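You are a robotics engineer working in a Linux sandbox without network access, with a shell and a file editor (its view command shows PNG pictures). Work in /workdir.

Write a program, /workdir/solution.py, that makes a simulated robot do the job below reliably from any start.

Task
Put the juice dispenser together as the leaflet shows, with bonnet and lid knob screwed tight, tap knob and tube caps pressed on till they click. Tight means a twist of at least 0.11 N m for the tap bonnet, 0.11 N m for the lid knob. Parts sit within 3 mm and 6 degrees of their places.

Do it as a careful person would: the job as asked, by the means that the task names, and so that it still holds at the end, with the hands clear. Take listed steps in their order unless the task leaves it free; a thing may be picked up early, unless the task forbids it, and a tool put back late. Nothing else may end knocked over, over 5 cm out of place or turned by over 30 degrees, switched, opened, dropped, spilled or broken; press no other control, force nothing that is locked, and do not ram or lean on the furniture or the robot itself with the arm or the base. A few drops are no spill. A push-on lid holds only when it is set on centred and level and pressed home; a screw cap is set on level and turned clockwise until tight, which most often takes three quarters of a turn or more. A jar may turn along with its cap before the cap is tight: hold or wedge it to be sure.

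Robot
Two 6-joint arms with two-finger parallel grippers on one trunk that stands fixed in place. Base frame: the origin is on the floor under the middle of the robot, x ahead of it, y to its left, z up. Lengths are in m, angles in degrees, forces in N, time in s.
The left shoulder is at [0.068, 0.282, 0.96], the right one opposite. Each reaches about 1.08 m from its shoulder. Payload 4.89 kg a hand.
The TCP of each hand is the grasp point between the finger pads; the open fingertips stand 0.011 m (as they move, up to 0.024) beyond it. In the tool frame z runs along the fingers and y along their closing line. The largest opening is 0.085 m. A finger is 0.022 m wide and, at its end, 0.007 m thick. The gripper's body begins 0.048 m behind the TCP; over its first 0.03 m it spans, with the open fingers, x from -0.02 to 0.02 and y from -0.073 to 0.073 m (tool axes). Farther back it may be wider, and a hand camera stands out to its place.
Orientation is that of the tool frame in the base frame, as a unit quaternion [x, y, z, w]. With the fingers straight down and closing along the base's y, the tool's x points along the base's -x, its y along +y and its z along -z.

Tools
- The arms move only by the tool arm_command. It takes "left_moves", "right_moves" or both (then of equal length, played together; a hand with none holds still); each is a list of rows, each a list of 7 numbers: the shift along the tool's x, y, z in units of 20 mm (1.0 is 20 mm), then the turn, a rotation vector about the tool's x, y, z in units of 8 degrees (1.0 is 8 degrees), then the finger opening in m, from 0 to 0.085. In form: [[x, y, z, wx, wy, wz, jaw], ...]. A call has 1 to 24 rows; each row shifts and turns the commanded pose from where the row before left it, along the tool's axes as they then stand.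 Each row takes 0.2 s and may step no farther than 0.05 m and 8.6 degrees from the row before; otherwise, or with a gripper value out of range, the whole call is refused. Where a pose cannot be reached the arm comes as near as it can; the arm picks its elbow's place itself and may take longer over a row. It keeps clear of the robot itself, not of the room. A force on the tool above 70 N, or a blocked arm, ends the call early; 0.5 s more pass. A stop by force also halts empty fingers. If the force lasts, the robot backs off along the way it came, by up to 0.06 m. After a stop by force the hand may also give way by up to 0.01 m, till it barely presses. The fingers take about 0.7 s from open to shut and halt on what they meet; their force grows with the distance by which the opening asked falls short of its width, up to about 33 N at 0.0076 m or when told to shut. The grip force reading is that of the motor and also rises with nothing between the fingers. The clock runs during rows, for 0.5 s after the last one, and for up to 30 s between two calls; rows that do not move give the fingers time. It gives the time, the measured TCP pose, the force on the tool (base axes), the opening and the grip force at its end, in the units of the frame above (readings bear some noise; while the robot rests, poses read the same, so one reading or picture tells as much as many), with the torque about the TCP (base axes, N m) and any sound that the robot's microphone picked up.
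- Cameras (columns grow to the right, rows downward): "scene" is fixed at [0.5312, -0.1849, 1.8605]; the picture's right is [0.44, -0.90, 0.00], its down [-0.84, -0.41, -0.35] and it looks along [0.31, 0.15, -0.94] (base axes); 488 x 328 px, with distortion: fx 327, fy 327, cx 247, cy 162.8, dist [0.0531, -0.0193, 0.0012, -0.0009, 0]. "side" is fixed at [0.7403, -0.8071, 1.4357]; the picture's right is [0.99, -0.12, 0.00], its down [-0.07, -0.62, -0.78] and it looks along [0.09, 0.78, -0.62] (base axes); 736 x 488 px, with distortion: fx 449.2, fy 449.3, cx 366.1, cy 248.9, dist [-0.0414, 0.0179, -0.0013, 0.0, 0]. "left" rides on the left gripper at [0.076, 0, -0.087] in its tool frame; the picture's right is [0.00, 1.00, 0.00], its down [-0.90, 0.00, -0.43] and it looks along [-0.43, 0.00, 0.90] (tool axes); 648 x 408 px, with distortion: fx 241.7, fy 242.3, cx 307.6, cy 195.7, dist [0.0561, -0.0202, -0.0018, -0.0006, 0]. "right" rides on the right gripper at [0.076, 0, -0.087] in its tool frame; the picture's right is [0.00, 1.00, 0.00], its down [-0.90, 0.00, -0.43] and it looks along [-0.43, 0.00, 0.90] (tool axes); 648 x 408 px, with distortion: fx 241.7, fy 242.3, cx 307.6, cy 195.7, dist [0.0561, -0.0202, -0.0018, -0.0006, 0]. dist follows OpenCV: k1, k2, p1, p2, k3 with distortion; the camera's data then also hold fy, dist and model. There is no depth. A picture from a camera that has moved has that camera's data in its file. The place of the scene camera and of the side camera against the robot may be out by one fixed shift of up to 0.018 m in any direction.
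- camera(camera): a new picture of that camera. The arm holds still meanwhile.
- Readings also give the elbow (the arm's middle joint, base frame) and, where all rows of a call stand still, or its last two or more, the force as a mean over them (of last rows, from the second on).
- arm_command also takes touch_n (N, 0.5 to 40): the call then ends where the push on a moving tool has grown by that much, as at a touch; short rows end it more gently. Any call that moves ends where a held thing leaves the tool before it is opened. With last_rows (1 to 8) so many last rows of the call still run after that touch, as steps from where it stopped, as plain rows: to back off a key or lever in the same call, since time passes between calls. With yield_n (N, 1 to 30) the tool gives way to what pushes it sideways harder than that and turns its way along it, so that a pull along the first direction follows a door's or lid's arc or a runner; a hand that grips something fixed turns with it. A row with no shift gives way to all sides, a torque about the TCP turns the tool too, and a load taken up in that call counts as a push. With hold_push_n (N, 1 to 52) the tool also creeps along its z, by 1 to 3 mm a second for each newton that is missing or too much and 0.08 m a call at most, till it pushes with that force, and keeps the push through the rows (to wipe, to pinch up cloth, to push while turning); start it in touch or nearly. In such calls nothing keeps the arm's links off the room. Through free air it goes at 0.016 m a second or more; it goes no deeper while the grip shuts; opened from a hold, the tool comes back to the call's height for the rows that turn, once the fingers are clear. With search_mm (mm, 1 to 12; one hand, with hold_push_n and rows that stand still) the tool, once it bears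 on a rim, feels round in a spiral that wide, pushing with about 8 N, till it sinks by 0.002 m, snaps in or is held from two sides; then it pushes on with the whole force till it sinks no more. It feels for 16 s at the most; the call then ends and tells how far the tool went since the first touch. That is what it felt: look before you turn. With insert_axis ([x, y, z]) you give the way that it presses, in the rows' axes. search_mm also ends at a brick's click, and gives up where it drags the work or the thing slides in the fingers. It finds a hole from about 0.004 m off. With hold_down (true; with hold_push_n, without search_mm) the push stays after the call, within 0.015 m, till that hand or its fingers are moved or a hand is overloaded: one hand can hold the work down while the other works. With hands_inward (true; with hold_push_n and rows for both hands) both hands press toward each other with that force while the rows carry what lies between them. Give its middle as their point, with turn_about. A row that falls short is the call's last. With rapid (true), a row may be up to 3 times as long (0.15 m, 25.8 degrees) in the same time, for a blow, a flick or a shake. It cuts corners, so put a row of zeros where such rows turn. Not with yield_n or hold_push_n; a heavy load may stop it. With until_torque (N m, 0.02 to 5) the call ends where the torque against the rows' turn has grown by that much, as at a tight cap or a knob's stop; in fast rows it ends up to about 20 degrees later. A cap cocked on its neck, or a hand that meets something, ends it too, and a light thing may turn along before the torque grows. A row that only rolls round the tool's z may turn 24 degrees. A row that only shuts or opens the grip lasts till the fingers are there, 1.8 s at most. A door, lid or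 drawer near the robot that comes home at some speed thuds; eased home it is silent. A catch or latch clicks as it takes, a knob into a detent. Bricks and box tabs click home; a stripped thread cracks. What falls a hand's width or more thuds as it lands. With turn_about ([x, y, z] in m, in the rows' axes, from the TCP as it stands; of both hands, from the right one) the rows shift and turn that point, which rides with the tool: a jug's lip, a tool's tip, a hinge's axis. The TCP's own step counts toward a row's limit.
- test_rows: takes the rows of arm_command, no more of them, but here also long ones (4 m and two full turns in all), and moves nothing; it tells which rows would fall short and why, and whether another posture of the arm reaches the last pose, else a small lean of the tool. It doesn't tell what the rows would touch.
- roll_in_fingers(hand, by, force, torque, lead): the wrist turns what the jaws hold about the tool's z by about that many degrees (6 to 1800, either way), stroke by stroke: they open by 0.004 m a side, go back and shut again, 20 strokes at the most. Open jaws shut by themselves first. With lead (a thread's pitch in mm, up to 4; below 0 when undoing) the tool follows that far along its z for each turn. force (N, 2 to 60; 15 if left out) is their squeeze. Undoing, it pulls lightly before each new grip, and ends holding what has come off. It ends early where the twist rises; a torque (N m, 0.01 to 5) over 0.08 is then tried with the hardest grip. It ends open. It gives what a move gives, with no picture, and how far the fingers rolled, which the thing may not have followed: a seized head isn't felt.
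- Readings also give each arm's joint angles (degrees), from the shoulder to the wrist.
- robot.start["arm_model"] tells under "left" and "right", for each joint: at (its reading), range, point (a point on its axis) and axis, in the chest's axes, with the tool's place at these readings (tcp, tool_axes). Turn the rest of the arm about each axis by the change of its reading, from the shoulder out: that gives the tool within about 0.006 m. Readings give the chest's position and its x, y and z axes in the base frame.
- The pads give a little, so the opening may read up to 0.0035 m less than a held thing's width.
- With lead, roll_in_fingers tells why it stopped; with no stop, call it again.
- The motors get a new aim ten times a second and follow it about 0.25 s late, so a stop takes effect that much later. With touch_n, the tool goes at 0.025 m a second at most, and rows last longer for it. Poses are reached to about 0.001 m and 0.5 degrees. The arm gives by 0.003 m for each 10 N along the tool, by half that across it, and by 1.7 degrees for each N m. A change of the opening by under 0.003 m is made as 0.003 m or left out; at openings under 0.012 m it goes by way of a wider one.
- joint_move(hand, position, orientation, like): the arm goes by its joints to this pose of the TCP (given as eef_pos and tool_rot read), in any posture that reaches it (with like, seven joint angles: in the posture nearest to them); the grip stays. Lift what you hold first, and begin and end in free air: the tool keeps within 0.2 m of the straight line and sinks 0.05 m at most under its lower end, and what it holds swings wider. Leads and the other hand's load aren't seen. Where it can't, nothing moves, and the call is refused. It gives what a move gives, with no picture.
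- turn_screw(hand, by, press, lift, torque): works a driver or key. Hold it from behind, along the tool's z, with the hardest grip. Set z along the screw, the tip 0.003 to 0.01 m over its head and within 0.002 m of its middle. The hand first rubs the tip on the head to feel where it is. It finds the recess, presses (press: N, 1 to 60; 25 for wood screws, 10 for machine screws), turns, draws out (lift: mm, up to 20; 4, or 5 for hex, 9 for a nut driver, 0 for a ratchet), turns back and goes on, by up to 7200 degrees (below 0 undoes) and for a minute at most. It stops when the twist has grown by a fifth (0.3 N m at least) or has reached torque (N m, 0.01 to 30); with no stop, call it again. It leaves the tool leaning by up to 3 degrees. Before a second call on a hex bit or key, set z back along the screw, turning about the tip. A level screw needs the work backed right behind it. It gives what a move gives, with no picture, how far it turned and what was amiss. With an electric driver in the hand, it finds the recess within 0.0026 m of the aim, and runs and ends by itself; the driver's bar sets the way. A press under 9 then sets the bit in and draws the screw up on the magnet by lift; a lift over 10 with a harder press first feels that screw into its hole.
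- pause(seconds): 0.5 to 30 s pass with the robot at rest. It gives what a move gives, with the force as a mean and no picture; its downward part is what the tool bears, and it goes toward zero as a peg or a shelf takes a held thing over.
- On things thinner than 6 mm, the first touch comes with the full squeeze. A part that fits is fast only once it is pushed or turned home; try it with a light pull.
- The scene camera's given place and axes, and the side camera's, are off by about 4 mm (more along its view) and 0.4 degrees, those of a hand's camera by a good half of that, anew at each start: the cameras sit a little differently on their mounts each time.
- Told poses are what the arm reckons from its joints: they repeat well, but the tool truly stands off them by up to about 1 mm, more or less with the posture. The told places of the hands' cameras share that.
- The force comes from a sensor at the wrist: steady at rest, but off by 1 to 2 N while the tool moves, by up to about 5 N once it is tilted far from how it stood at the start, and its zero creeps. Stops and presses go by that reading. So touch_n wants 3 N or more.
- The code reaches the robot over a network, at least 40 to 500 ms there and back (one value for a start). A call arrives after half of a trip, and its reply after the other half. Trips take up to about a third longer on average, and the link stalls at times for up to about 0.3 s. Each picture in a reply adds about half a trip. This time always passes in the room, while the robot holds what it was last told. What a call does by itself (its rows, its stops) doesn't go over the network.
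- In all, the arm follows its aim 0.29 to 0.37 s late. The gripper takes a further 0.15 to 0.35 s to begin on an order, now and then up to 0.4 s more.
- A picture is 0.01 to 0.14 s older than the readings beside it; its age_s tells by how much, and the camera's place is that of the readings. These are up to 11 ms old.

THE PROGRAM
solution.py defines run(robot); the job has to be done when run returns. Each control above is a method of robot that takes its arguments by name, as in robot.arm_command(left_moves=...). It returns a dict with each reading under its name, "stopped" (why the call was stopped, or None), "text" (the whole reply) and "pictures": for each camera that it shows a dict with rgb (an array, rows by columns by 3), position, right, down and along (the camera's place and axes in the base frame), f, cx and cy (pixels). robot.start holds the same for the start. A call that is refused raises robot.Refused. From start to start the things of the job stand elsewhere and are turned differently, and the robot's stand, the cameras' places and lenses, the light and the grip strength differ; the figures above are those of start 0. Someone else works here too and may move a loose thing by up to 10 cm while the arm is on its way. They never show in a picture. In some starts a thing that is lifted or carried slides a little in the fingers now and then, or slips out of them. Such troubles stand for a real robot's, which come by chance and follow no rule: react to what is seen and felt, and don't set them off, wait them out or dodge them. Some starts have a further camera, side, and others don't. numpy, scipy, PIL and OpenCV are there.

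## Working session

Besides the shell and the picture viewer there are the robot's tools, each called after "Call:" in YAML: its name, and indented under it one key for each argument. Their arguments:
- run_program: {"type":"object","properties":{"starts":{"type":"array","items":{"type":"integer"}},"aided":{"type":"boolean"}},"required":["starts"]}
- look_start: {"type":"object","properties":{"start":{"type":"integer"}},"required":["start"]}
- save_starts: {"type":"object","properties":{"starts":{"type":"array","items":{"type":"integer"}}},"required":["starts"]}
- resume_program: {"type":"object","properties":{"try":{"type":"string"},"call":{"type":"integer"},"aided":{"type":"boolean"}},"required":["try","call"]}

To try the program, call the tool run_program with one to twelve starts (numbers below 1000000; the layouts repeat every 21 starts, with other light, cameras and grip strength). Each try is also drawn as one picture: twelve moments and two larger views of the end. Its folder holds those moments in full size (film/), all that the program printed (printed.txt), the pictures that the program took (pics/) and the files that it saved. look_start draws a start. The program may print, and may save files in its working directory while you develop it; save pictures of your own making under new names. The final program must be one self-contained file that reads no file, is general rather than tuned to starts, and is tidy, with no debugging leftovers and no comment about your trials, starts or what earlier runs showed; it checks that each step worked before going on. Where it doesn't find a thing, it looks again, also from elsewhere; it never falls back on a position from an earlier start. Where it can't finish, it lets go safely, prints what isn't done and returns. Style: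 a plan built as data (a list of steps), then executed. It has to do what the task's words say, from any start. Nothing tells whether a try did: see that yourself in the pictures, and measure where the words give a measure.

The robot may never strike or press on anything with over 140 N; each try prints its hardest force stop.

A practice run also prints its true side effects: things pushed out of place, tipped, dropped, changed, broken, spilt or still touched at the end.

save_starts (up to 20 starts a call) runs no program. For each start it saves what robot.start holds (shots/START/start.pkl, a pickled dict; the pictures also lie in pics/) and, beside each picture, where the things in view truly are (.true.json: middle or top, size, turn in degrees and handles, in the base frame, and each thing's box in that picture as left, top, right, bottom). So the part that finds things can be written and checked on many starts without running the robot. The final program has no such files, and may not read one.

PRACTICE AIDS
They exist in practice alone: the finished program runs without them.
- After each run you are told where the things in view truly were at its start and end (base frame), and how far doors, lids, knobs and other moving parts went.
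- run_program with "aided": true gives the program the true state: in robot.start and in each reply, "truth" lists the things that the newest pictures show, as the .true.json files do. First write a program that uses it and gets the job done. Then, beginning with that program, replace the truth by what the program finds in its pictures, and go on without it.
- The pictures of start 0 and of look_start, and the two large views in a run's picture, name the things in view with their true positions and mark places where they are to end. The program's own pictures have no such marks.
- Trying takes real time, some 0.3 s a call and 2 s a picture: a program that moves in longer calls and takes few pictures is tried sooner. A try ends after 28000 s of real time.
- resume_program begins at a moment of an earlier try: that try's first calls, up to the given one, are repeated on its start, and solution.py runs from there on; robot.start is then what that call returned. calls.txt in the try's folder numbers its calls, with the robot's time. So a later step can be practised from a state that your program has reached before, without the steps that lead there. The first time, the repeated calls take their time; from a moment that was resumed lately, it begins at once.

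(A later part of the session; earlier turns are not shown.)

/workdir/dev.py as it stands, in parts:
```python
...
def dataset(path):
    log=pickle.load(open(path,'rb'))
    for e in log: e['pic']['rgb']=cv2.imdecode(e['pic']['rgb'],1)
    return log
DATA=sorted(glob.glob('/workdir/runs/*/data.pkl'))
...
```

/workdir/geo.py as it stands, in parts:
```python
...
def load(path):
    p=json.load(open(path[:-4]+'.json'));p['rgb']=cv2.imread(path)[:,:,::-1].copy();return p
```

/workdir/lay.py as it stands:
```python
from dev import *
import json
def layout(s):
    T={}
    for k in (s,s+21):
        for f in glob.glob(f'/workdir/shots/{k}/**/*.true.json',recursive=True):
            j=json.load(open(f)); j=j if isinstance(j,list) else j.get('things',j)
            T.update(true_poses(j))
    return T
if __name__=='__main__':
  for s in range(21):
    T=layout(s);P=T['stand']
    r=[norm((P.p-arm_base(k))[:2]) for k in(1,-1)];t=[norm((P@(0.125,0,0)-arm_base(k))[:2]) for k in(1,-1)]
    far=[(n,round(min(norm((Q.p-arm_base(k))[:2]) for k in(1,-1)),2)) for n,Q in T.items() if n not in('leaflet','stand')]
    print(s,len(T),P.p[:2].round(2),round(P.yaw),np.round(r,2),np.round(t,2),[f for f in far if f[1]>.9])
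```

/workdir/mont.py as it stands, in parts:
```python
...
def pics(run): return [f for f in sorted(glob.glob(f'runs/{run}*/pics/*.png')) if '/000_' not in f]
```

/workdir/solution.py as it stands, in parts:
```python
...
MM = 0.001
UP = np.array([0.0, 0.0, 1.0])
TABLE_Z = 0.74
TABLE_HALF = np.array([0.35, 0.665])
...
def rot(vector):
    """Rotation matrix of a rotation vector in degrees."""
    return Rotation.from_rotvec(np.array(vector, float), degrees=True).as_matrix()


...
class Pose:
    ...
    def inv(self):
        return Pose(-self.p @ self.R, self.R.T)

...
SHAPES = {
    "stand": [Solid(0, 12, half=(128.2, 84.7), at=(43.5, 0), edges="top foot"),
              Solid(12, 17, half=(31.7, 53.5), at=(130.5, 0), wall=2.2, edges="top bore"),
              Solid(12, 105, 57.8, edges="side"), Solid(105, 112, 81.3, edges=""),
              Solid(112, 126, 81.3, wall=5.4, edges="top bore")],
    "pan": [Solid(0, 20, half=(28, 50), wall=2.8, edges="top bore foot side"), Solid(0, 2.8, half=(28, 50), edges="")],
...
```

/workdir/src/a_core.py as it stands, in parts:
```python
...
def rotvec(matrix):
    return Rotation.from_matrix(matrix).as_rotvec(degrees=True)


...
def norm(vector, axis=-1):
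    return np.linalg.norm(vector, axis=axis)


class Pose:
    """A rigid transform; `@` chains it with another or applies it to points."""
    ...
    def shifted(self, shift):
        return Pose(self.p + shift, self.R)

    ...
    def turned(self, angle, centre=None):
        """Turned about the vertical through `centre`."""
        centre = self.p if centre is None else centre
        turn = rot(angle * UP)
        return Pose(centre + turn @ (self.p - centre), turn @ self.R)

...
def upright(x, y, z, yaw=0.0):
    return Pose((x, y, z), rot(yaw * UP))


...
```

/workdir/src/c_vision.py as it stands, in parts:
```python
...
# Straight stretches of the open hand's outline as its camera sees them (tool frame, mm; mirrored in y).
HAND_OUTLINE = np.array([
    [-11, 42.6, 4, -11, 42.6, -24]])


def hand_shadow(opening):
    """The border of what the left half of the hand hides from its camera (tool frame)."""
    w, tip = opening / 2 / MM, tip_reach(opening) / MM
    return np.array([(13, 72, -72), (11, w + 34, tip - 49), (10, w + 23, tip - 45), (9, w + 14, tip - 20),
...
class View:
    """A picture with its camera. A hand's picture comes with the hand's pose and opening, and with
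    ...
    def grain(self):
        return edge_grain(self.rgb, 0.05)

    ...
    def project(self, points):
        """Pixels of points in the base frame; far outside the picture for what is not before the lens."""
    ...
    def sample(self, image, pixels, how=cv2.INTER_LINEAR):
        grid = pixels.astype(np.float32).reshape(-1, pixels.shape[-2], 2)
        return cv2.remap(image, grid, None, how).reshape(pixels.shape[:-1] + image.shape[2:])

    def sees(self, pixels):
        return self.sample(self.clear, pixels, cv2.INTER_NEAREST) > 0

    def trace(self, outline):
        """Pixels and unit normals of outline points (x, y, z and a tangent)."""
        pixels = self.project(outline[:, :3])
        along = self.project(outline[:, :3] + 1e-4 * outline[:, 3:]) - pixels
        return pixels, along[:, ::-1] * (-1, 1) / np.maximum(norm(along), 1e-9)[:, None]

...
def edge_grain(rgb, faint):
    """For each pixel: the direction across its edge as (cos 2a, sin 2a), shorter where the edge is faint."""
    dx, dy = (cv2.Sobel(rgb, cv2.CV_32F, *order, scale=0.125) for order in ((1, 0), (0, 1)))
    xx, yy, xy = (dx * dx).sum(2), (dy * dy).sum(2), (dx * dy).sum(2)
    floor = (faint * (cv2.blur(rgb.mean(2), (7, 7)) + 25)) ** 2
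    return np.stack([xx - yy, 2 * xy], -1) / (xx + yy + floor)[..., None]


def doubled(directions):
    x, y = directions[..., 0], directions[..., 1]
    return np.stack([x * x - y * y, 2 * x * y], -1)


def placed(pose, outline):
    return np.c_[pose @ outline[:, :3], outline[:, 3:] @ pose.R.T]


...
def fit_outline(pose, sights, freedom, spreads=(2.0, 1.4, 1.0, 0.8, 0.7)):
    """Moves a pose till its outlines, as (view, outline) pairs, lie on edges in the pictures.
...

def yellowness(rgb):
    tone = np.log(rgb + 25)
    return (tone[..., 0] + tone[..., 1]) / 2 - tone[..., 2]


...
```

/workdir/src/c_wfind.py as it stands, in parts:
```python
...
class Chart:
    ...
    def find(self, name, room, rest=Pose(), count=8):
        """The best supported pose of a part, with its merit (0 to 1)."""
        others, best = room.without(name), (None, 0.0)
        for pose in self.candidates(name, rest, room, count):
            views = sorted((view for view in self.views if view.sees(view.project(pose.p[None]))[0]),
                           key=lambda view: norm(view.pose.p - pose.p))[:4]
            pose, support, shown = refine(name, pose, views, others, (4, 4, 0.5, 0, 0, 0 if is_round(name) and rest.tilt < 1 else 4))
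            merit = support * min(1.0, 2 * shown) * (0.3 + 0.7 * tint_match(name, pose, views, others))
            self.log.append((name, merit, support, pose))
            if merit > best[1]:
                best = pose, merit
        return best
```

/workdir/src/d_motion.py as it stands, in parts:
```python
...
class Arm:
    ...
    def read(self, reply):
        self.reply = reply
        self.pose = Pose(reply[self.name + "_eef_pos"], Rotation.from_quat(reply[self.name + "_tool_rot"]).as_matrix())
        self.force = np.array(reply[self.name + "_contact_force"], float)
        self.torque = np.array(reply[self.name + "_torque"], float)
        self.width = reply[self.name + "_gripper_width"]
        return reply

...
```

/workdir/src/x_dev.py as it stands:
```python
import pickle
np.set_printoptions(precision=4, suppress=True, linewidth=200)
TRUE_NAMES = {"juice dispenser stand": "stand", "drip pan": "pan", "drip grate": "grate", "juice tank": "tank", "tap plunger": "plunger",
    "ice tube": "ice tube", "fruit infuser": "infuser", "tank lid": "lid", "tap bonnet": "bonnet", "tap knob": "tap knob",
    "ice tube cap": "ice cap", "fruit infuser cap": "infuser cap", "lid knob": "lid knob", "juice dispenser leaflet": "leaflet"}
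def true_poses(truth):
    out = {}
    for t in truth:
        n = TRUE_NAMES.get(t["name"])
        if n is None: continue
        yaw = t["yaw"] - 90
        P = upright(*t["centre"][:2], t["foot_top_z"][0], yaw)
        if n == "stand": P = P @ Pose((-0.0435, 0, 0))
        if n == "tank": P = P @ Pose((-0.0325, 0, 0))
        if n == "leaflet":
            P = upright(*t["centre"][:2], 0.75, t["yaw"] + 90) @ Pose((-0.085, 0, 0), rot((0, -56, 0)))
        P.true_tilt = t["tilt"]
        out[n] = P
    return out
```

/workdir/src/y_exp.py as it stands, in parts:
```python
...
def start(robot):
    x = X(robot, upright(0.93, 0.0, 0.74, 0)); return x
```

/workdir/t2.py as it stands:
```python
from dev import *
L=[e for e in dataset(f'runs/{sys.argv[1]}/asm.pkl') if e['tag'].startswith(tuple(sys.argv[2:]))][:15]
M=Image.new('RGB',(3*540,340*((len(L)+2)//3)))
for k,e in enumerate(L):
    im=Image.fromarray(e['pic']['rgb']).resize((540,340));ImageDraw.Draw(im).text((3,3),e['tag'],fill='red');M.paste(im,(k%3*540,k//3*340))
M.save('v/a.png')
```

View /workdir/v/a.png

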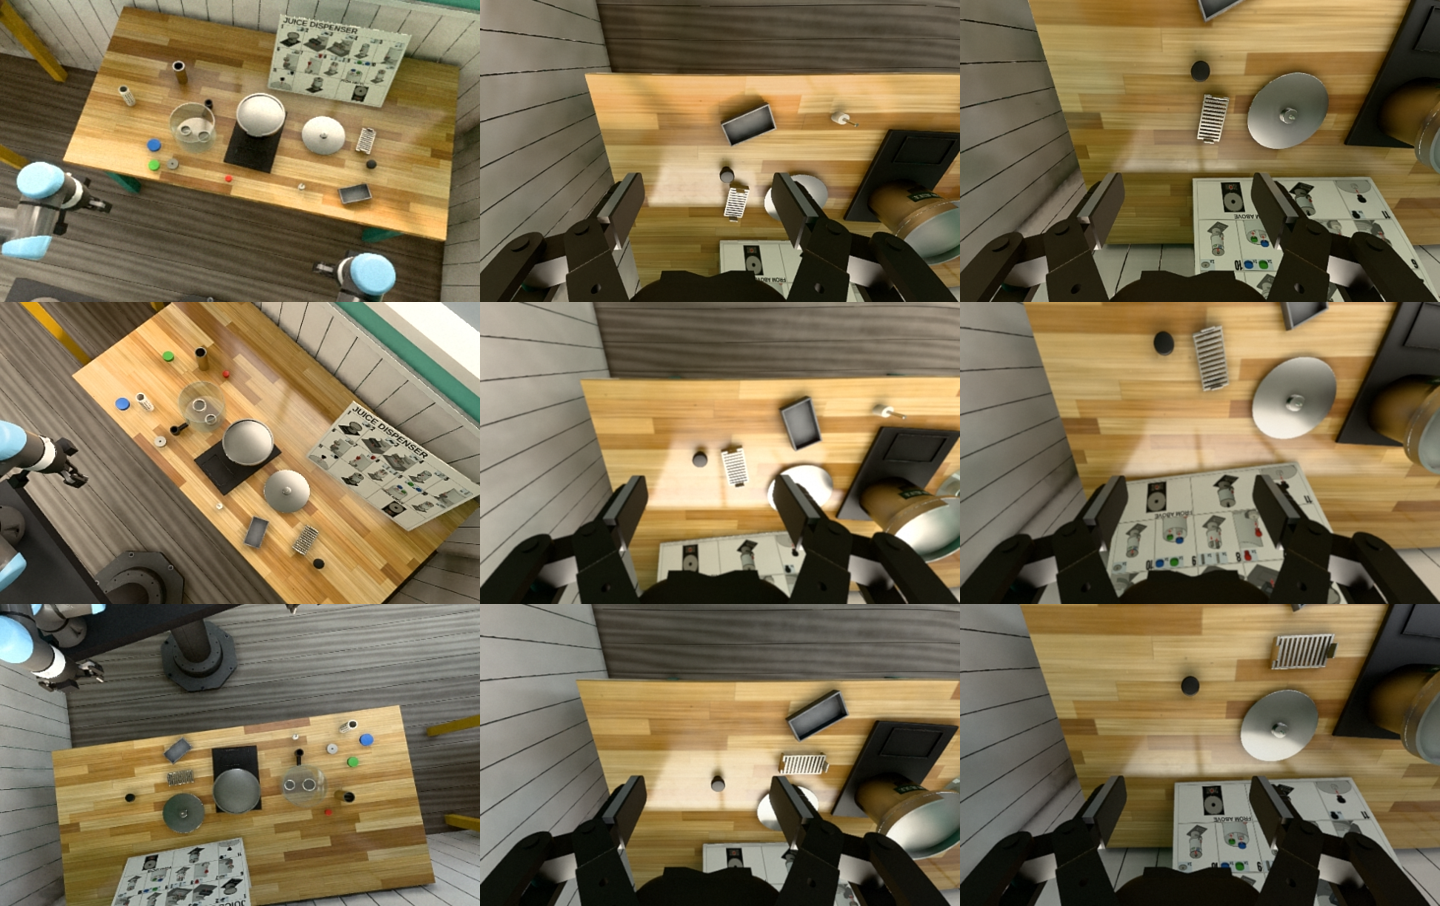

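```bash
cd /workdir
python3 - <<'E'
import re
s=open('src/c_vision.py').read()
s=s.replace('''HAND_OUTLINE = np.array([
    [-11, 42.6, 4, -11, 42.6, -24]])
''','''HAND_OUTLINE = np.array([
    [(-10.2, 42.39, 6.05), (-9.45, 41.96, -25.44)], [(6.97, 42.31, 10.21), (-4.01, 41.66, 8.74)],
    [(10.33, 48.49, 8.54), (10.85, 43.19, 7.7)], [(8.5, 54.77, -10.58), (8.94, 54.5, -21.56)],
    [(9.71, 66.33, -35.83), (8.58, 61.38, -32.87)], [(13.7, 71.47, -46.45), (13.67, 71.95, -42.85)],
    [(18.02, 30.29, -48.12), (18.0, 24.22, -55.21)], [(11.77, 4.05, -49.98), (12.63, 10.2, -49.53)],
    [(11.51, 2.39, -50.64), (13.79, -2.22, -52.54)]])
''')
i=s.index('def yellowness')
s=s[:i]+'''def shift_grid(reach, step):
    """Shifts out to `reach` (x, y, z), all in mm."""
    return np.array(list(product(*[np.arange(-(r // step), r // step + 1) * step for r in reach]))) * MM


def best_match(pose, sights, shifts, turns=(0,)):
    """Of these shifts and turns of a pose, the one whose outlines follow the pictures' edges best."""
    scores = np.zeros((len(turns), len(shifts)))
    for (k, turn), (view, outline) in product(enumerate(turns), sights):
        world = placed(pose.turned(turn), outline)
        grain = view.sample(view.grain, view.project(world[:, :3] + shifts[:, None]))
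        scores[k] += np.einsum("ijk,jk->i", grain, doubled(view.trace(world)[1]))
    k, j = np.unravel_index(scores.argmax(), scores.shape)
    return pose.turned(turns[k]).shifted(shifts[j])


def camera_mount(pictures, tool):
    """How a hand's camera sits off its told place, judged by where the open hand shows in its pictures.

    `tool` is the hand's pose at the last of them.
    """
    view = View({**pictures[-1], "rgb": np.mean([picture["rgb"] for picture in pictures], 0)})
    stretches = np.vstack([HAND_OUTLINE, HAND_OUTLINE * (1, -1, 1)]) * MM
    outline = np.array([[*point, *(b - a) / norm(b - a)] for a, b in stretches for point in np.linspace(a, b, 8)])
    sights = [(view, placed(view.pose.inv() @ tool, outline))]
    pose = best_match(view.pose, sights, shift_grid((5, 5, 10), 0.7) @ view.pose.R.T)
    return fit_outline(pose, sights, (5, 5, 5, 0.35, 0.35, 0.35))[0].inv() @ view.pose


def yellowness(rgb):
    tone = np.log(rgb + 25)
    return (tone[..., 0] + tone[..., 1]) / 2 - tone[..., 2]


def wood_border(views, stretches, frame, half, swing):
    """The pose, within `half` and `swing` of a frame on the table, that has wood on the left of all stretches."""
    cell, size = 0.01, 85
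    axes = [np.arange(-h - size * cell, h + size * cell, cell) for h in half]
    grid = np.stack(np.meshgrid(*axes, [0], indexing="ij"), -1)[:, :, 0]
    slope = np.zeros(grid.shape[:2] + (2,), np.float32)
    for view in views:
        pixels = view.project(frame @ grid)
        wood = cv2.GaussianBlur(yellowness(view.sample(view.rgb, pixels)), (0, 0), 1.0)
        seen = cv2.erode(view.sees(pixels).astype(np.uint8), np.ones((7, 7), np.uint8))
        slope += np.tanh(np.stack(np.gradient(wood), -1) / 0.08) * seen[..., None]
    best = (-np.inf, None)
    for yaw in np.arange(-swing, swing + 1):
        stamp, turn = np.zeros((2 * size + 1, 2 * size + 1, 2), np.float32), rot(yaw * UP)[:2, :2]
        for a, b in np.array(stretches) @ turn.T:
            i, j = np.round(np.linspace(a, b, int(norm(b - a) / cell / 1.1)) / cell).astype(int).T + size
            np.add.at(stamp, (i, j), (b - a)[::-1] * (-1, 1) / norm(b - a))
        score = cv2.matchTemplate(slope, stamp, cv2.TM_CCORR)
        i, j = np.unravel_index(score.argmax(), score.shape)
        if score[i, j] > best[0]:
            best = (score[i, j], frame @ upright(*grid[i + size, j + size], yaw))
    return best[1]


def find_table(views):
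    corners = TABLE_HALF * [(1, 1), (-1, 1), (-1, -1), (1, -1), (1, 1)]
    return wood_border(views, list(zip(corners, corners[1:])), upright(0.9, 0, TABLE_Z), (0.2, 0.4), 25)


def find_leaflet(views, table):
    """Finds the leaflet by its lower edge: a border of the wood that goes no farther than the leaflet is wide."""
    half = SHAPES["leaflet"][0].half[1] * MM
    stretches = [((0, -half), (0, half)), ((0, 1.5 * half), (0, half)), ((0, -half), (0, -1.5 * half))]
    foot = wood_border(views, stretches, table, TABLE_HALF - (0.1, 0.15), 45)
    return foot @ Pose((0, 0, 0.005), rot((0, -56, 0)))


'''
s=s.replace("return edge_grain(self.rgb, 0.05)","return cv2.GaussianBlur(edge_grain(self.rgb, 0.05), (0, 0), 0.7)")
open('src/c_vision.py','w').write(s)
s=open('src/c_wfind.py').read()
s=s.replace("            self.log.append((name, merit, support, pose))\n","")
open('src/c_wfind.py','w').write(s)
E
cat > t4.py <<'E'
from dev import *
B=pickle.load(open('v/mounts.pkl','rb'));E=[];H={}
for f in DATA:
    D=dataset(f);T={};t0=time.time()
    for e in D:
        if e['tag'] in('scene','survey'): T.update(true_poses(e['truth']))
    for c in('left','right'):
        L=[e for e in D if e['cam']==c and e['tag']=='survey']
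        m=H[f,c]=camera_mount([e['pic'] for e in L],Pose(*L[-1]['tool']));E.append(np.r_[m.p/MM,rotvec(m.R)]-B[f,c])
    t1=time.time()
    V=[view(e,H[f,e['cam']]) for e in D if e['tag']=='survey']+[view(D[0])]
    tb=find_table(V);t2=find_table(V[-1:]);P=find_leaflet(V,tb);d=upright(*T['leaflet'].p,T['leaflet'].yaw).inv()@P
    print(f[-12:-9],tb.p[:2].round(2),tb.yaw,(t2.p-tb.p).round(2),(d.p/MM).round(),round(d.yaw,1),'%.1f %.1f'%(t1-t0,time.time()-t1))
print(np.mean(E,0),np.std(E,0))
pickle.dump({k:np.r_[m.p/MM,rotvec(m.R)] for k,m in H.items()},open('v/hmounts.pkl','wb'))
TB={}
for s in range(40):
    S=pickle.load(open(f'shots/{s}/start.pkl','rb'))
    V=[View(p,Pose(S[c+'_eef_pos'],Rotation.from_quat(S[c+'_tool_rot']).as_matrix()) if c in('left','right') else None) for c,p in S['pictures'].items() if c!='side']
    TB[s]=find_table(V)
print([(s,*(TB[s].p-TB[s+21].p)[:2].round(2),round(TB[s].yaw-TB[s+21].yaw)) for s in range(19) if norm(TB[s].p-TB[s+21].p)>.025])
pickle.dump({s:(P.p,P.R) for s,P in TB.items()},open('v/tables.pkl','wb'))
E
python3 t4.py
```

```text
rt4 [0.96 0.01] 2.0 [ 0.   -0.01  0.  ] [-212.  269.   -5.] -1.0 0.3 0.8
t42 [ 0.96 -0.03] 4.0 [0. 0. 0.] [-7. -8. -5.] -1.0 0.3 0.8
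t43 [ 0.9  -0.27] -12.0 [0.01 0.   0.  ] [-2.  9. -5.] -2.0 0.2 0.8
t44 [0.91 0.26] 10.999999999999998 [0.   0.02 0.  ] [-8. -4. -5.] -1.0 0.3 0.8
t45 [0.93 0.17] 9.0 [0.01 0.01 0.  ] [-9. 32. -5.] -5.0 0.2 0.7
t47 [0.91 0.14] 3.0000000000000004 [0. 0. 0.] [-222.  537.   -5.] -23.0 0.2 0.8
t48 [ 0.93 -0.09] -6.000000000000001 [0.06 0.47 0.  ] [-197.  176.   -5.] -38.0 0.2 0.8
t49 [ 0.91 -0.12] -8.0 [-0.02  0.01  0.  ] [-14.   0.  -5.] -1.0 0.3 0.7
t50 [0.92 0.27] 15.000000000000002 [0.   0.01 0.  ] [-8.  2. -5.] -2.0 0.2 0.7
t51 [ 0.97 -0.09] -13.000000000000002 [0.   0.01 0.  ] [-14.   1.  -5.] -0.0 0.2 0.7
t52 [ 0.93 -0.1 ] -6.000000000000001 [0.   0.01 0.  ] [-161. -212.   -5.] 24.0 0.2 0.8
[-0.224  -0.0969  0.1032 -0.068   0.0502 -0.0087] [0.2587 0.2593 0.4081 0.1003 0.0898 0.083 ]
[(0, np.float64(0.03), np.float64(-0.01), 0)]
```

```bash
cd /workdir && python3 - <<'E'
s=open('src/c_vision.py').read()
i=s.index('def yellowness')
s=s[:i]+'''def find_patch(views, frame, half, swing, patch, wooden):
    """The pose, within `half` and `swing` of a frame on the table, of a rectangle (`patch`: its half sizes)
    that is all wood with none round it, or the other way round."""
    cell, band = 0.01, 0.05
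    size = int((norm(np.add(patch, band))) / cell)
    axes = [np.arange(-h - size * cell, h + size * cell, cell) for h in half]
    grid = np.stack(np.meshgrid(*axes, [0], indexing="ij"), -1)[:, :, 0]
    wood, count = 0.0, 0.1
    for view in views:
        pixels = view.project(frame @ grid)
        seen, yellow = view.sees(pixels), np.log(view.sample(view.rgb, pixels) + 25) @ (0.5, 0.5, -1)
        middle = seen & (np.abs(grid[..., :2]) < half).all(-1)
        if middle.sum() > 500:
            wood = wood + seen * np.tanh((yellow - np.percentile(yellow[middle], 60) + 0.25) / 0.1)
            count = count + seen
    wood, best = (wood / count * (1 if wooden else -1)).astype(np.float32), (-np.inf, None)
    for yaw in range(-swing, swing + 1):
        beyond = (np.abs(np.mgrid[-size:size + 1, -size:size + 1].transpose(1, 2, 0) * cell @ rot(yaw * UP)[:2, :2]) - patch).max(-1)
        inside, outside = beyond < 0, (beyond >= 0) & (beyond < band)
        score = cv2.matchTemplate(wood, np.float32(inside / inside.sum() - 0.5 * outside / outside.sum()), cv2.TM_CCORR)
        i, j = np.unravel_index(score.argmax(), score.shape)
        if score[i, j] > best[0]:
            best = (score[i, j], frame @ upright(*grid[i + size, j + size], yaw))
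    return best[1]


def find_table(views):
    return find_patch(views, upright(0.9, 0, TABLE_Z), (0.2, 0.4), 25, TABLE_HALF, True)


def find_leaflet(views, table):
    under = find_patch(views, table, TABLE_HALF - (0.08, 0.2), 45, (0.085, 0.212), False)
    return under @ Pose((-0.085, 0, 0.005), rot((0, -56, 0)))


'''
open('src/c_vision.py','w').write(s)
E
python3 t4.py
```

```text
rt4 [0.96 0.  ] 1.0 [-0.01 -0.01  0.  ] [-167.  301.   -5.] -31.0 0.4 0.6
t42 [ 0.96 -0.03] 3.0000000000000004 [-0.21  0.22  0.  ] [ 5. -0. -5.] -2.0 0.3 0.6
t43 [ 0.89 -0.27] -13.000000000000002 [ 0.01 -0.01  0.  ] [-2. -5. -5.] 2.0 0.3 0.5
t44 [0.9  0.26] 9.999999999999998 [ 0.01 -0.04  0.  ] [ 1.  2. -5.] -1.0 0.2 0.5
t45 [0.93 0.18] 9.0 [0.01 0.03 0.  ] [-1. -5. -5.] -0.0 0.2 0.6
t47 [0.9  0.13] 1.0 [-0.06  0.05  0.  ] [-250.  281.   -5.] 14.0 0.2 0.6
t48 [ 0.87 -0.08] -13.000000000000002 [0.14 0.47 0.  ] [-252.  220.   -5.] 25.0 0.3 0.5
t49 [ 0.9  -0.12] -9.999999999999998 [-0.02  0.01  0.  ] [-1. -6. -5.] -1.0 0.2 0.5
t50 [0.91 0.27] 13.999999999999998 [0.   0.01 0.  ] [-285.   48.   -5.] 31.0 0.3 0.5
t51 [ 0.96 -0.09] -13.999999999999998 [0.01 0.01 0.  ] [-2.  7. -5.] -3.0 0.2 0.5
t52 [ 0.93 -0.1 ] -7.0 [-0.01  0.02  0.  ] [-9. -1. -5.] 0.0 0.2 0.4
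[-0.224  -0.0969  0.1032 -0.068   0.0502 -0.0087] [0.2587 0.2593 0.4081 0.1003 0.0898 0.083 ]
[(1, np.float64(-0.08), np.float64(0.06), -11), (3, np.float64(0.07), np.float64(0.37), -34), (5, np.float64(-0.05), np.float64(-0.24), 13), (6, np.float64(0.02), np.float64(0.02), -1), (7, np.float64(0.08), np.float64(0.48), 31), (9, np.float64(-0.03), np.float64(-0.47), -39), (10, np.float64(0.04), np.float64(-0.04), 17), (13, np.float64(0.03), np.float64(0.02), 1), (15, np.float64(-0.04), np.float64(-0.37), -22), (16, np.float64(0.04), np.float64(-0.06), 0), (17, np.float64(-0.04), np.float64(-0.01), -11), (18, np.float64(0.03), np.float64(-0.01), 0)]
```

```bash
cd /workdir && python3 - <<'E'
s=open('src/c_vision.py').read()
i=s.index('def find_patch')
s=s[:i]+'''def find_patch(views, feature, patch, frame, half, swing):
    """The pose, within `half` and `swing` of a frame on the table, of the rectangle (`patch`: its half sizes)
    across whose border a feature of the pictures falls off most."""
    cell = 0.01
    size = int(norm(patch) / cell) + 1
    axes = [np.arange(-h - size * cell, h + size * cell, cell) for h in half]
    grid = np.stack(np.meshgrid(*axes, [0], indexing="ij"), -1)[:, :, 0]
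    slope = np.zeros(grid.shape[:2] + (2,), np.float32)
    for view in views:
        pixels = view.project(frame @ grid)
        level = cv2.GaussianBlur(view.sample(feature(view.rgb), pixels), (0, 0), 1.0)
        seen = cv2.erode(view.sees(pixels).astype(np.uint8), np.ones((7, 7), np.uint8))
        slope += np.tanh(np.stack(np.gradient(level), -1) / 0.08) * seen[..., None]
    best = (-np.inf, None)
    for yaw in range(-swing, swing + 1):
        stamp = np.zeros((2 * size + 1, 2 * size + 1, 2), np.float32)
        corners = np.multiply(patch, [(1, 1), (-1, 1), (-1, -1), (1, -1)]) @ rot(yaw * UP)[:2, :2].T
        for a, b in zip(corners, np.roll(corners, -1, 0)):
            i, j = np.round(np.linspace(a, b, round(norm(b - a) / cell)) / cell).astype(int).T + size
            np.add.at(stamp, (i, j), (b - a)[::-1] * (-1, 1) / norm(b - a))
        score = cv2.matchTemplate(slope, stamp, cv2.TM_CCORR)
        i, j = np.unravel_index(score.argmax(), score.shape)
        if score[i, j] > best[0]:
            best = (score[i, j], frame @ upright(*grid[i + size, j + size], yaw))
    return best[1]


def yellowness(rgb):
    return np.log(rgb + 25) @ np.float32((0.5, 0.5, -1))


def print_density(rgb):
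    tone = np.log(rgb.mean(2) + 25)
    strokes = cv2.morphologyEx(tone, cv2.MORPH_BLACKHAT, np.ones((7, 7))) > 0.25
    return 0.5 * cv2.GaussianBlur(np.float32(cv2.dilate(np.uint8(strokes), np.ones((5, 5)))), (0, 0), 5)


def find_table(views):
    return find_patch(views, yellowness, TABLE_HALF, upright(0.9, 0, TABLE_Z), (0.2, 0.4), 25)


def find_leaflet(views, table):
    """Finds the leaflet roughly by its print, then by the wood round it."""
    patch = (0.085, 0.212)
    under = find_patch(views, print_density, patch, table, TABLE_HALF - patch, 45)
    under = find_patch(views, lambda rgb: -yellowness(rgb), patch, under, (0.08, 0.08), 15)
    return under @ Pose((-patch[0], 0, 0.005), rot((0, -56, 0)))


'''
open('src/c_vision.py','w').write(s)
E
python3 t4.py
```

```text
rt4 [0.96 0.01] 2.0 [ 0.   -0.01  0.  ] [-176.  517.   -5.] -12.0 0.3 0.6
t42 [ 0.96 -0.03] 4.0 [0. 0. 0.] [-218.  -30.   -5.] 9.0 0.2 0.6
t43 [ 0.9  -0.27] -12.0 [0.01 0.   0.  ] [-1. -2. -5.] -2.0 0.2 0.6
t44 [0.91 0.26] 10.999999999999998 [0.   0.02 0.  ] [-8.  8. -5.] -2.0 0.2 0.6
t45 [0.93 0.17] 9.0 [0.01 0.01 0.  ] [-11.   0.  -5.] -0.0 0.2 0.6
t47 [0.91 0.14] 3.0000000000000004 [-0.01  0.    0.  ] [-204.  257.   -5.] -49.0 0.2 0.6
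t48 [ 0.93 -0.09] -6.000000000000001 [0.06 0.47 0.  ] [-325.  219.   -5.] -6.0 0.2 0.6
t49 [ 0.91 -0.12] -8.0 [-0.02  0.01  0.  ] [-292.  514.   -5.] -10.0 0.2 0.6
t50 [0.92 0.27] 15.000000000000002 [0.   0.01 0.  ] [-10.   7.  -5.] -5.0 0.2 0.6
t51 [ 0.97 -0.09] -13.000000000000002 [0.   0.01 0.  ] [-401.  135.   -5.] -13.0 0.2 0.6
t52 [ 0.94 -0.1 ] -6.000000000000001 [-0.01  0.01  0.  ] [-275. -184.   -5.] 16.0 0.2 0.7
[-0.224  -0.0969  0.1032 -0.068   0.0502 -0.0087] [0.2587 0.2593 0.4081 0.1003 0.0898 0.083 ]
[(0, np.float64(0.03), np.float64(-0.02), 0)]
```

```bash
cd /workdir && python3 - <<'E'
s=open('src/c_vision.py').read()
i=s.index('def find_patch')
s=s[:i]+'''def yellowness(view, points):
    """How yellow the view shows the points, and which of them it shows."""
    pixels = view.project(points)
    return np.log(view.sample(view.rgb, pixels) + 25) @ (0.5, 0.5, -1), view.sees(pixels)


def level_grid(half, cell):
    return np.stack(np.meshgrid(*[np.arange(-h, h, cell) for h in half], [0], indexing="ij"), -1)[:, :, 0]


def find_table(views):
    """The table top's pose: where, before the robot, its outline has wood inside and none outside."""
    cell, size = 0.01, 80
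    grid = level_grid((0.25 + size * cell, 0.45 + size * cell), cell) + (0.9, 0, TABLE_Z)
    slope = np.zeros(grid.shape[:2] + (2,), np.float32)
    for view in views:
        yellow, seen = yellowness(view, grid)
        rise = np.stack(np.gradient(cv2.GaussianBlur(yellow, (0, 0), 1.0)), -1)
        slope += np.tanh(rise / 0.08) * cv2.erode(np.uint8(seen), np.ones((7, 7)))[..., None]
    found = []
    for yaw in range(-30, 31):
        stamp = np.zeros((2 * size + 1, 2 * size + 1, 2), np.float32)
        corners = TABLE_HALF * [(1, 1), (-1, 1), (-1, -1), (1, -1)] @ rot(yaw * UP)[:2, :2].T
        for a, b in zip(corners, np.roll(corners, -1, 0)):
            i, j = np.round(np.linspace(a, b, round(norm(b - a) / cell)) / cell).astype(int).T + size
            np.add.at(stamp, (i, j), (b - a)[::-1] * (-1, 1) / norm(b - a))
        _, score, _, (j, i) = cv2.minMaxLoc(cv2.matchTemplate(slope, stamp, cv2.TM_CCORR))
        found.append((score, *grid[i + size, j + size], yaw))
    return upright(*max(found)[1:])


def find_leaflet(views, table):
    """The leaflet's pose: where no view shows wood on its board, while wood shows before and beside it."""
    cell, rest = 0.01, Pose((0, 0, 0.005), rot((0, -56, 0)))
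    grid = table @ level_grid(TABLE_HALF, cell)
    across = np.linspace(-0.23, 0.23, 24)
    yaws = np.arange(-44, 45, 2)
    scores = np.zeros((len(yaws), *grid.shape[:2]))
    usual = [np.percentile(yellow[seen], 60) for yellow, seen in (yellowness(view, grid) for view in views)]
    for up in (-0.02, 0.02, 0.06, 0.12, 0.18, 0.24):
        row = rest @ np.c_[0 * across + up, across, 0 * across]
        yellow, seen = np.array([yellowness(view, grid + max(row[0, 2], 0) * UP) for view in views]).swapaxes(0, 1)
        wood = (seen * (yellow > np.reshape(usual, (-1, 1, 1)) - 0.2)).sum(0) / (seen.sum(0) + 0.1)
        weights = np.where(np.abs(across) > SHAPES["leaflet"][0].half[1] * MM, 1, -np.sign(up))
        for score, yaw in zip(scores, yaws):
            stamp = np.zeros((61, 61))
            np.add.at(stamp, tuple(np.round(row @ rot(yaw * UP)[:2].T / cell).astype(int).T + 30), weights)
            score += cv2.filter2D(wood, -1, stamp, borderType=cv2.BORDER_CONSTANT)
    k, i, j = np.unravel_index(scores.argmax(), scores.shape)
    return upright(*grid[i, j], table.yaw + yaws[k]) @ rest


'''
open('src/c_vision.py','w').write(s)
E
python3 t4.py
```

```text
rt4 [0.96 0.01] 2.0 [ 0.   -0.01  0.  ] [264. 621.  -5.] 1.0 0.2 0.8
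t42 [ 0.96 -0.03] 4.0 [0. 0. 0.] [233. 578.  -5.] 1.0 0.2 0.8
t43 [ 0.9  -0.27] -12.0 [0.01 0.   0.  ] [266. 649.  -5.] 4.0 0.2 0.7
t44 [0.91 0.26] 10.999999999999998 [0.   0.02 0.  ] [303. 581.  -5.] -3.0 0.2 0.7
t45 [0.93 0.17] 9.0 [0.01 0.01 0.  ] [-8.  2. -5.] -2.0 0.2 0.7
t47 [0.91 0.14] 3.0000000000000004 [-0.01  0.    0.  ] [326. 561.  -5.] -8.0 0.2 0.7
t48 [ 0.93 -0.09] -6.000000000000001 [0.06 0.47 0.  ] [313. 740.  -5.] -1.0 0.2 0.7
t49 [ 0.91 -0.12] -8.0 [-0.02  0.01  0.  ] [236. 680.  -5.] -4.0 0.2 0.7
t50 [0.92 0.27] 15.000000000000002 [0.   0.01 0.  ] [157. 627.  -5.] 9.0 0.2 0.7
t51 [ 0.97 -0.09] -13.000000000000002 [0.   0.01 0.  ] [-3. 11. -5.] -0.0 0.2 0.7
t52 [ 0.94 -0.1 ] -6.000000000000001 [-0.01  0.01  0.  ] [-15.  14.  -5.] -2.0 0.2 1.0
[-0.224  -0.0969  0.1032 -0.068   0.0502 -0.0087] [0.2587 0.2593 0.4081 0.1003 0.0898 0.083 ]
[(0, np.float64(0.03), np.float64(-0.02), 0)]
```

```bash
cd /workdir && python3 - <<'E'
s=open('src/c_vision.py').read()
s=s.replace("""    k, i, j = np.unravel_index(scores.argmax(), scores.shape)
    return upright(*grid""","""    has_room = (np.abs(table.inv() @ grid)[..., :2] < TABLE_HALF - 0.14).all(-1)
    k, i, j = np.unravel_index(np.where(has_room, scores, -np.inf).argmax(), scores.shape)
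    return upright(*grid""")
open('src/c_vision.py','w').write(s)
E
python3 t4.py; python3 - <<'E'
from lay import *
TB=pickle.load(open('v/tables.pkl','rb'))
for s in range(21):
    T=layout(s);tb=Pose(*TB[s]).inv();print(s,(tb@T['leaflet']).p[:2].round(2),round((tb@T['leaflet']).yaw),(tb@T['stand']).p[:2].round(2),round((tb@T['stand']).yaw),len(T),end=' | ')
E
```

```text
rt4 [0.96 0.01] 2.0 [ 0.   -0.01  0.  ] [-17.   6.  -5.] -5.0 0.3 1.0
t42 [ 0.96 -0.03] 4.0 [0. 0. 0.] [-7.  2. -5.] 1.0 0.3 0.9
t43 [ 0.9  -0.27] -12.0 [0.01 0.   0.  ] [-22.   9.  -5.] -0.0 0.2 1.0
t44 [0.91 0.26] 10.999999999999998 [0.   0.02 0.  ] [-8. -4. -5.] 1.0 0.3 0.8
t45 [0.93 0.17] 9.0 [0.01 0.01 0.  ] [-8.  2. -5.] -2.0 0.2 0.9
t47 [0.91 0.14] 3.0000000000000004 [-0.01  0.    0.  ] [-5.  2. -5.] 0.0 0.3 1.0
t48 [ 0.93 -0.09] -6.000000000000001 [0.06 0.47 0.  ] [-5. 16. -5.] -5.0 0.2 1.1
t49 [ 0.91 -0.12] -8.0 [-0.02  0.01  0.  ] [-14.   0.  -5.] 2.0 0.3 1.0
t50 [0.92 0.27] 15.000000000000002 [0.   0.01 0.  ] [-10.  12.  -5.] -5.0 0.2 1.0
t51 [ 0.97 -0.09] -13.000000000000002 [0.   0.01 0.  ] [-3. 11. -5.] -0.0 0.3 1.0
t52 [ 0.94 -0.1 ] -6.000000000000001 [-0.01  0.01  0.  ] [-15.  14.  -5.] -2.0 0.2 1.0
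[-0.224  -0.0969  0.1032 -0.068   0.0502 -0.0087] [0.2587 0.2593 0.4081 0.1003 0.0898 0.083 ]
[(0, np.float64(0.03), np.float64(-0.02), 0)]Traceback (most recent call last):
  File "<stdin>", line 4, in <module>
KeyError: 'leaflet'
```

```bash
cd /workdir && python3 t2.py 023_start23 near
```

```text
(no output)
```

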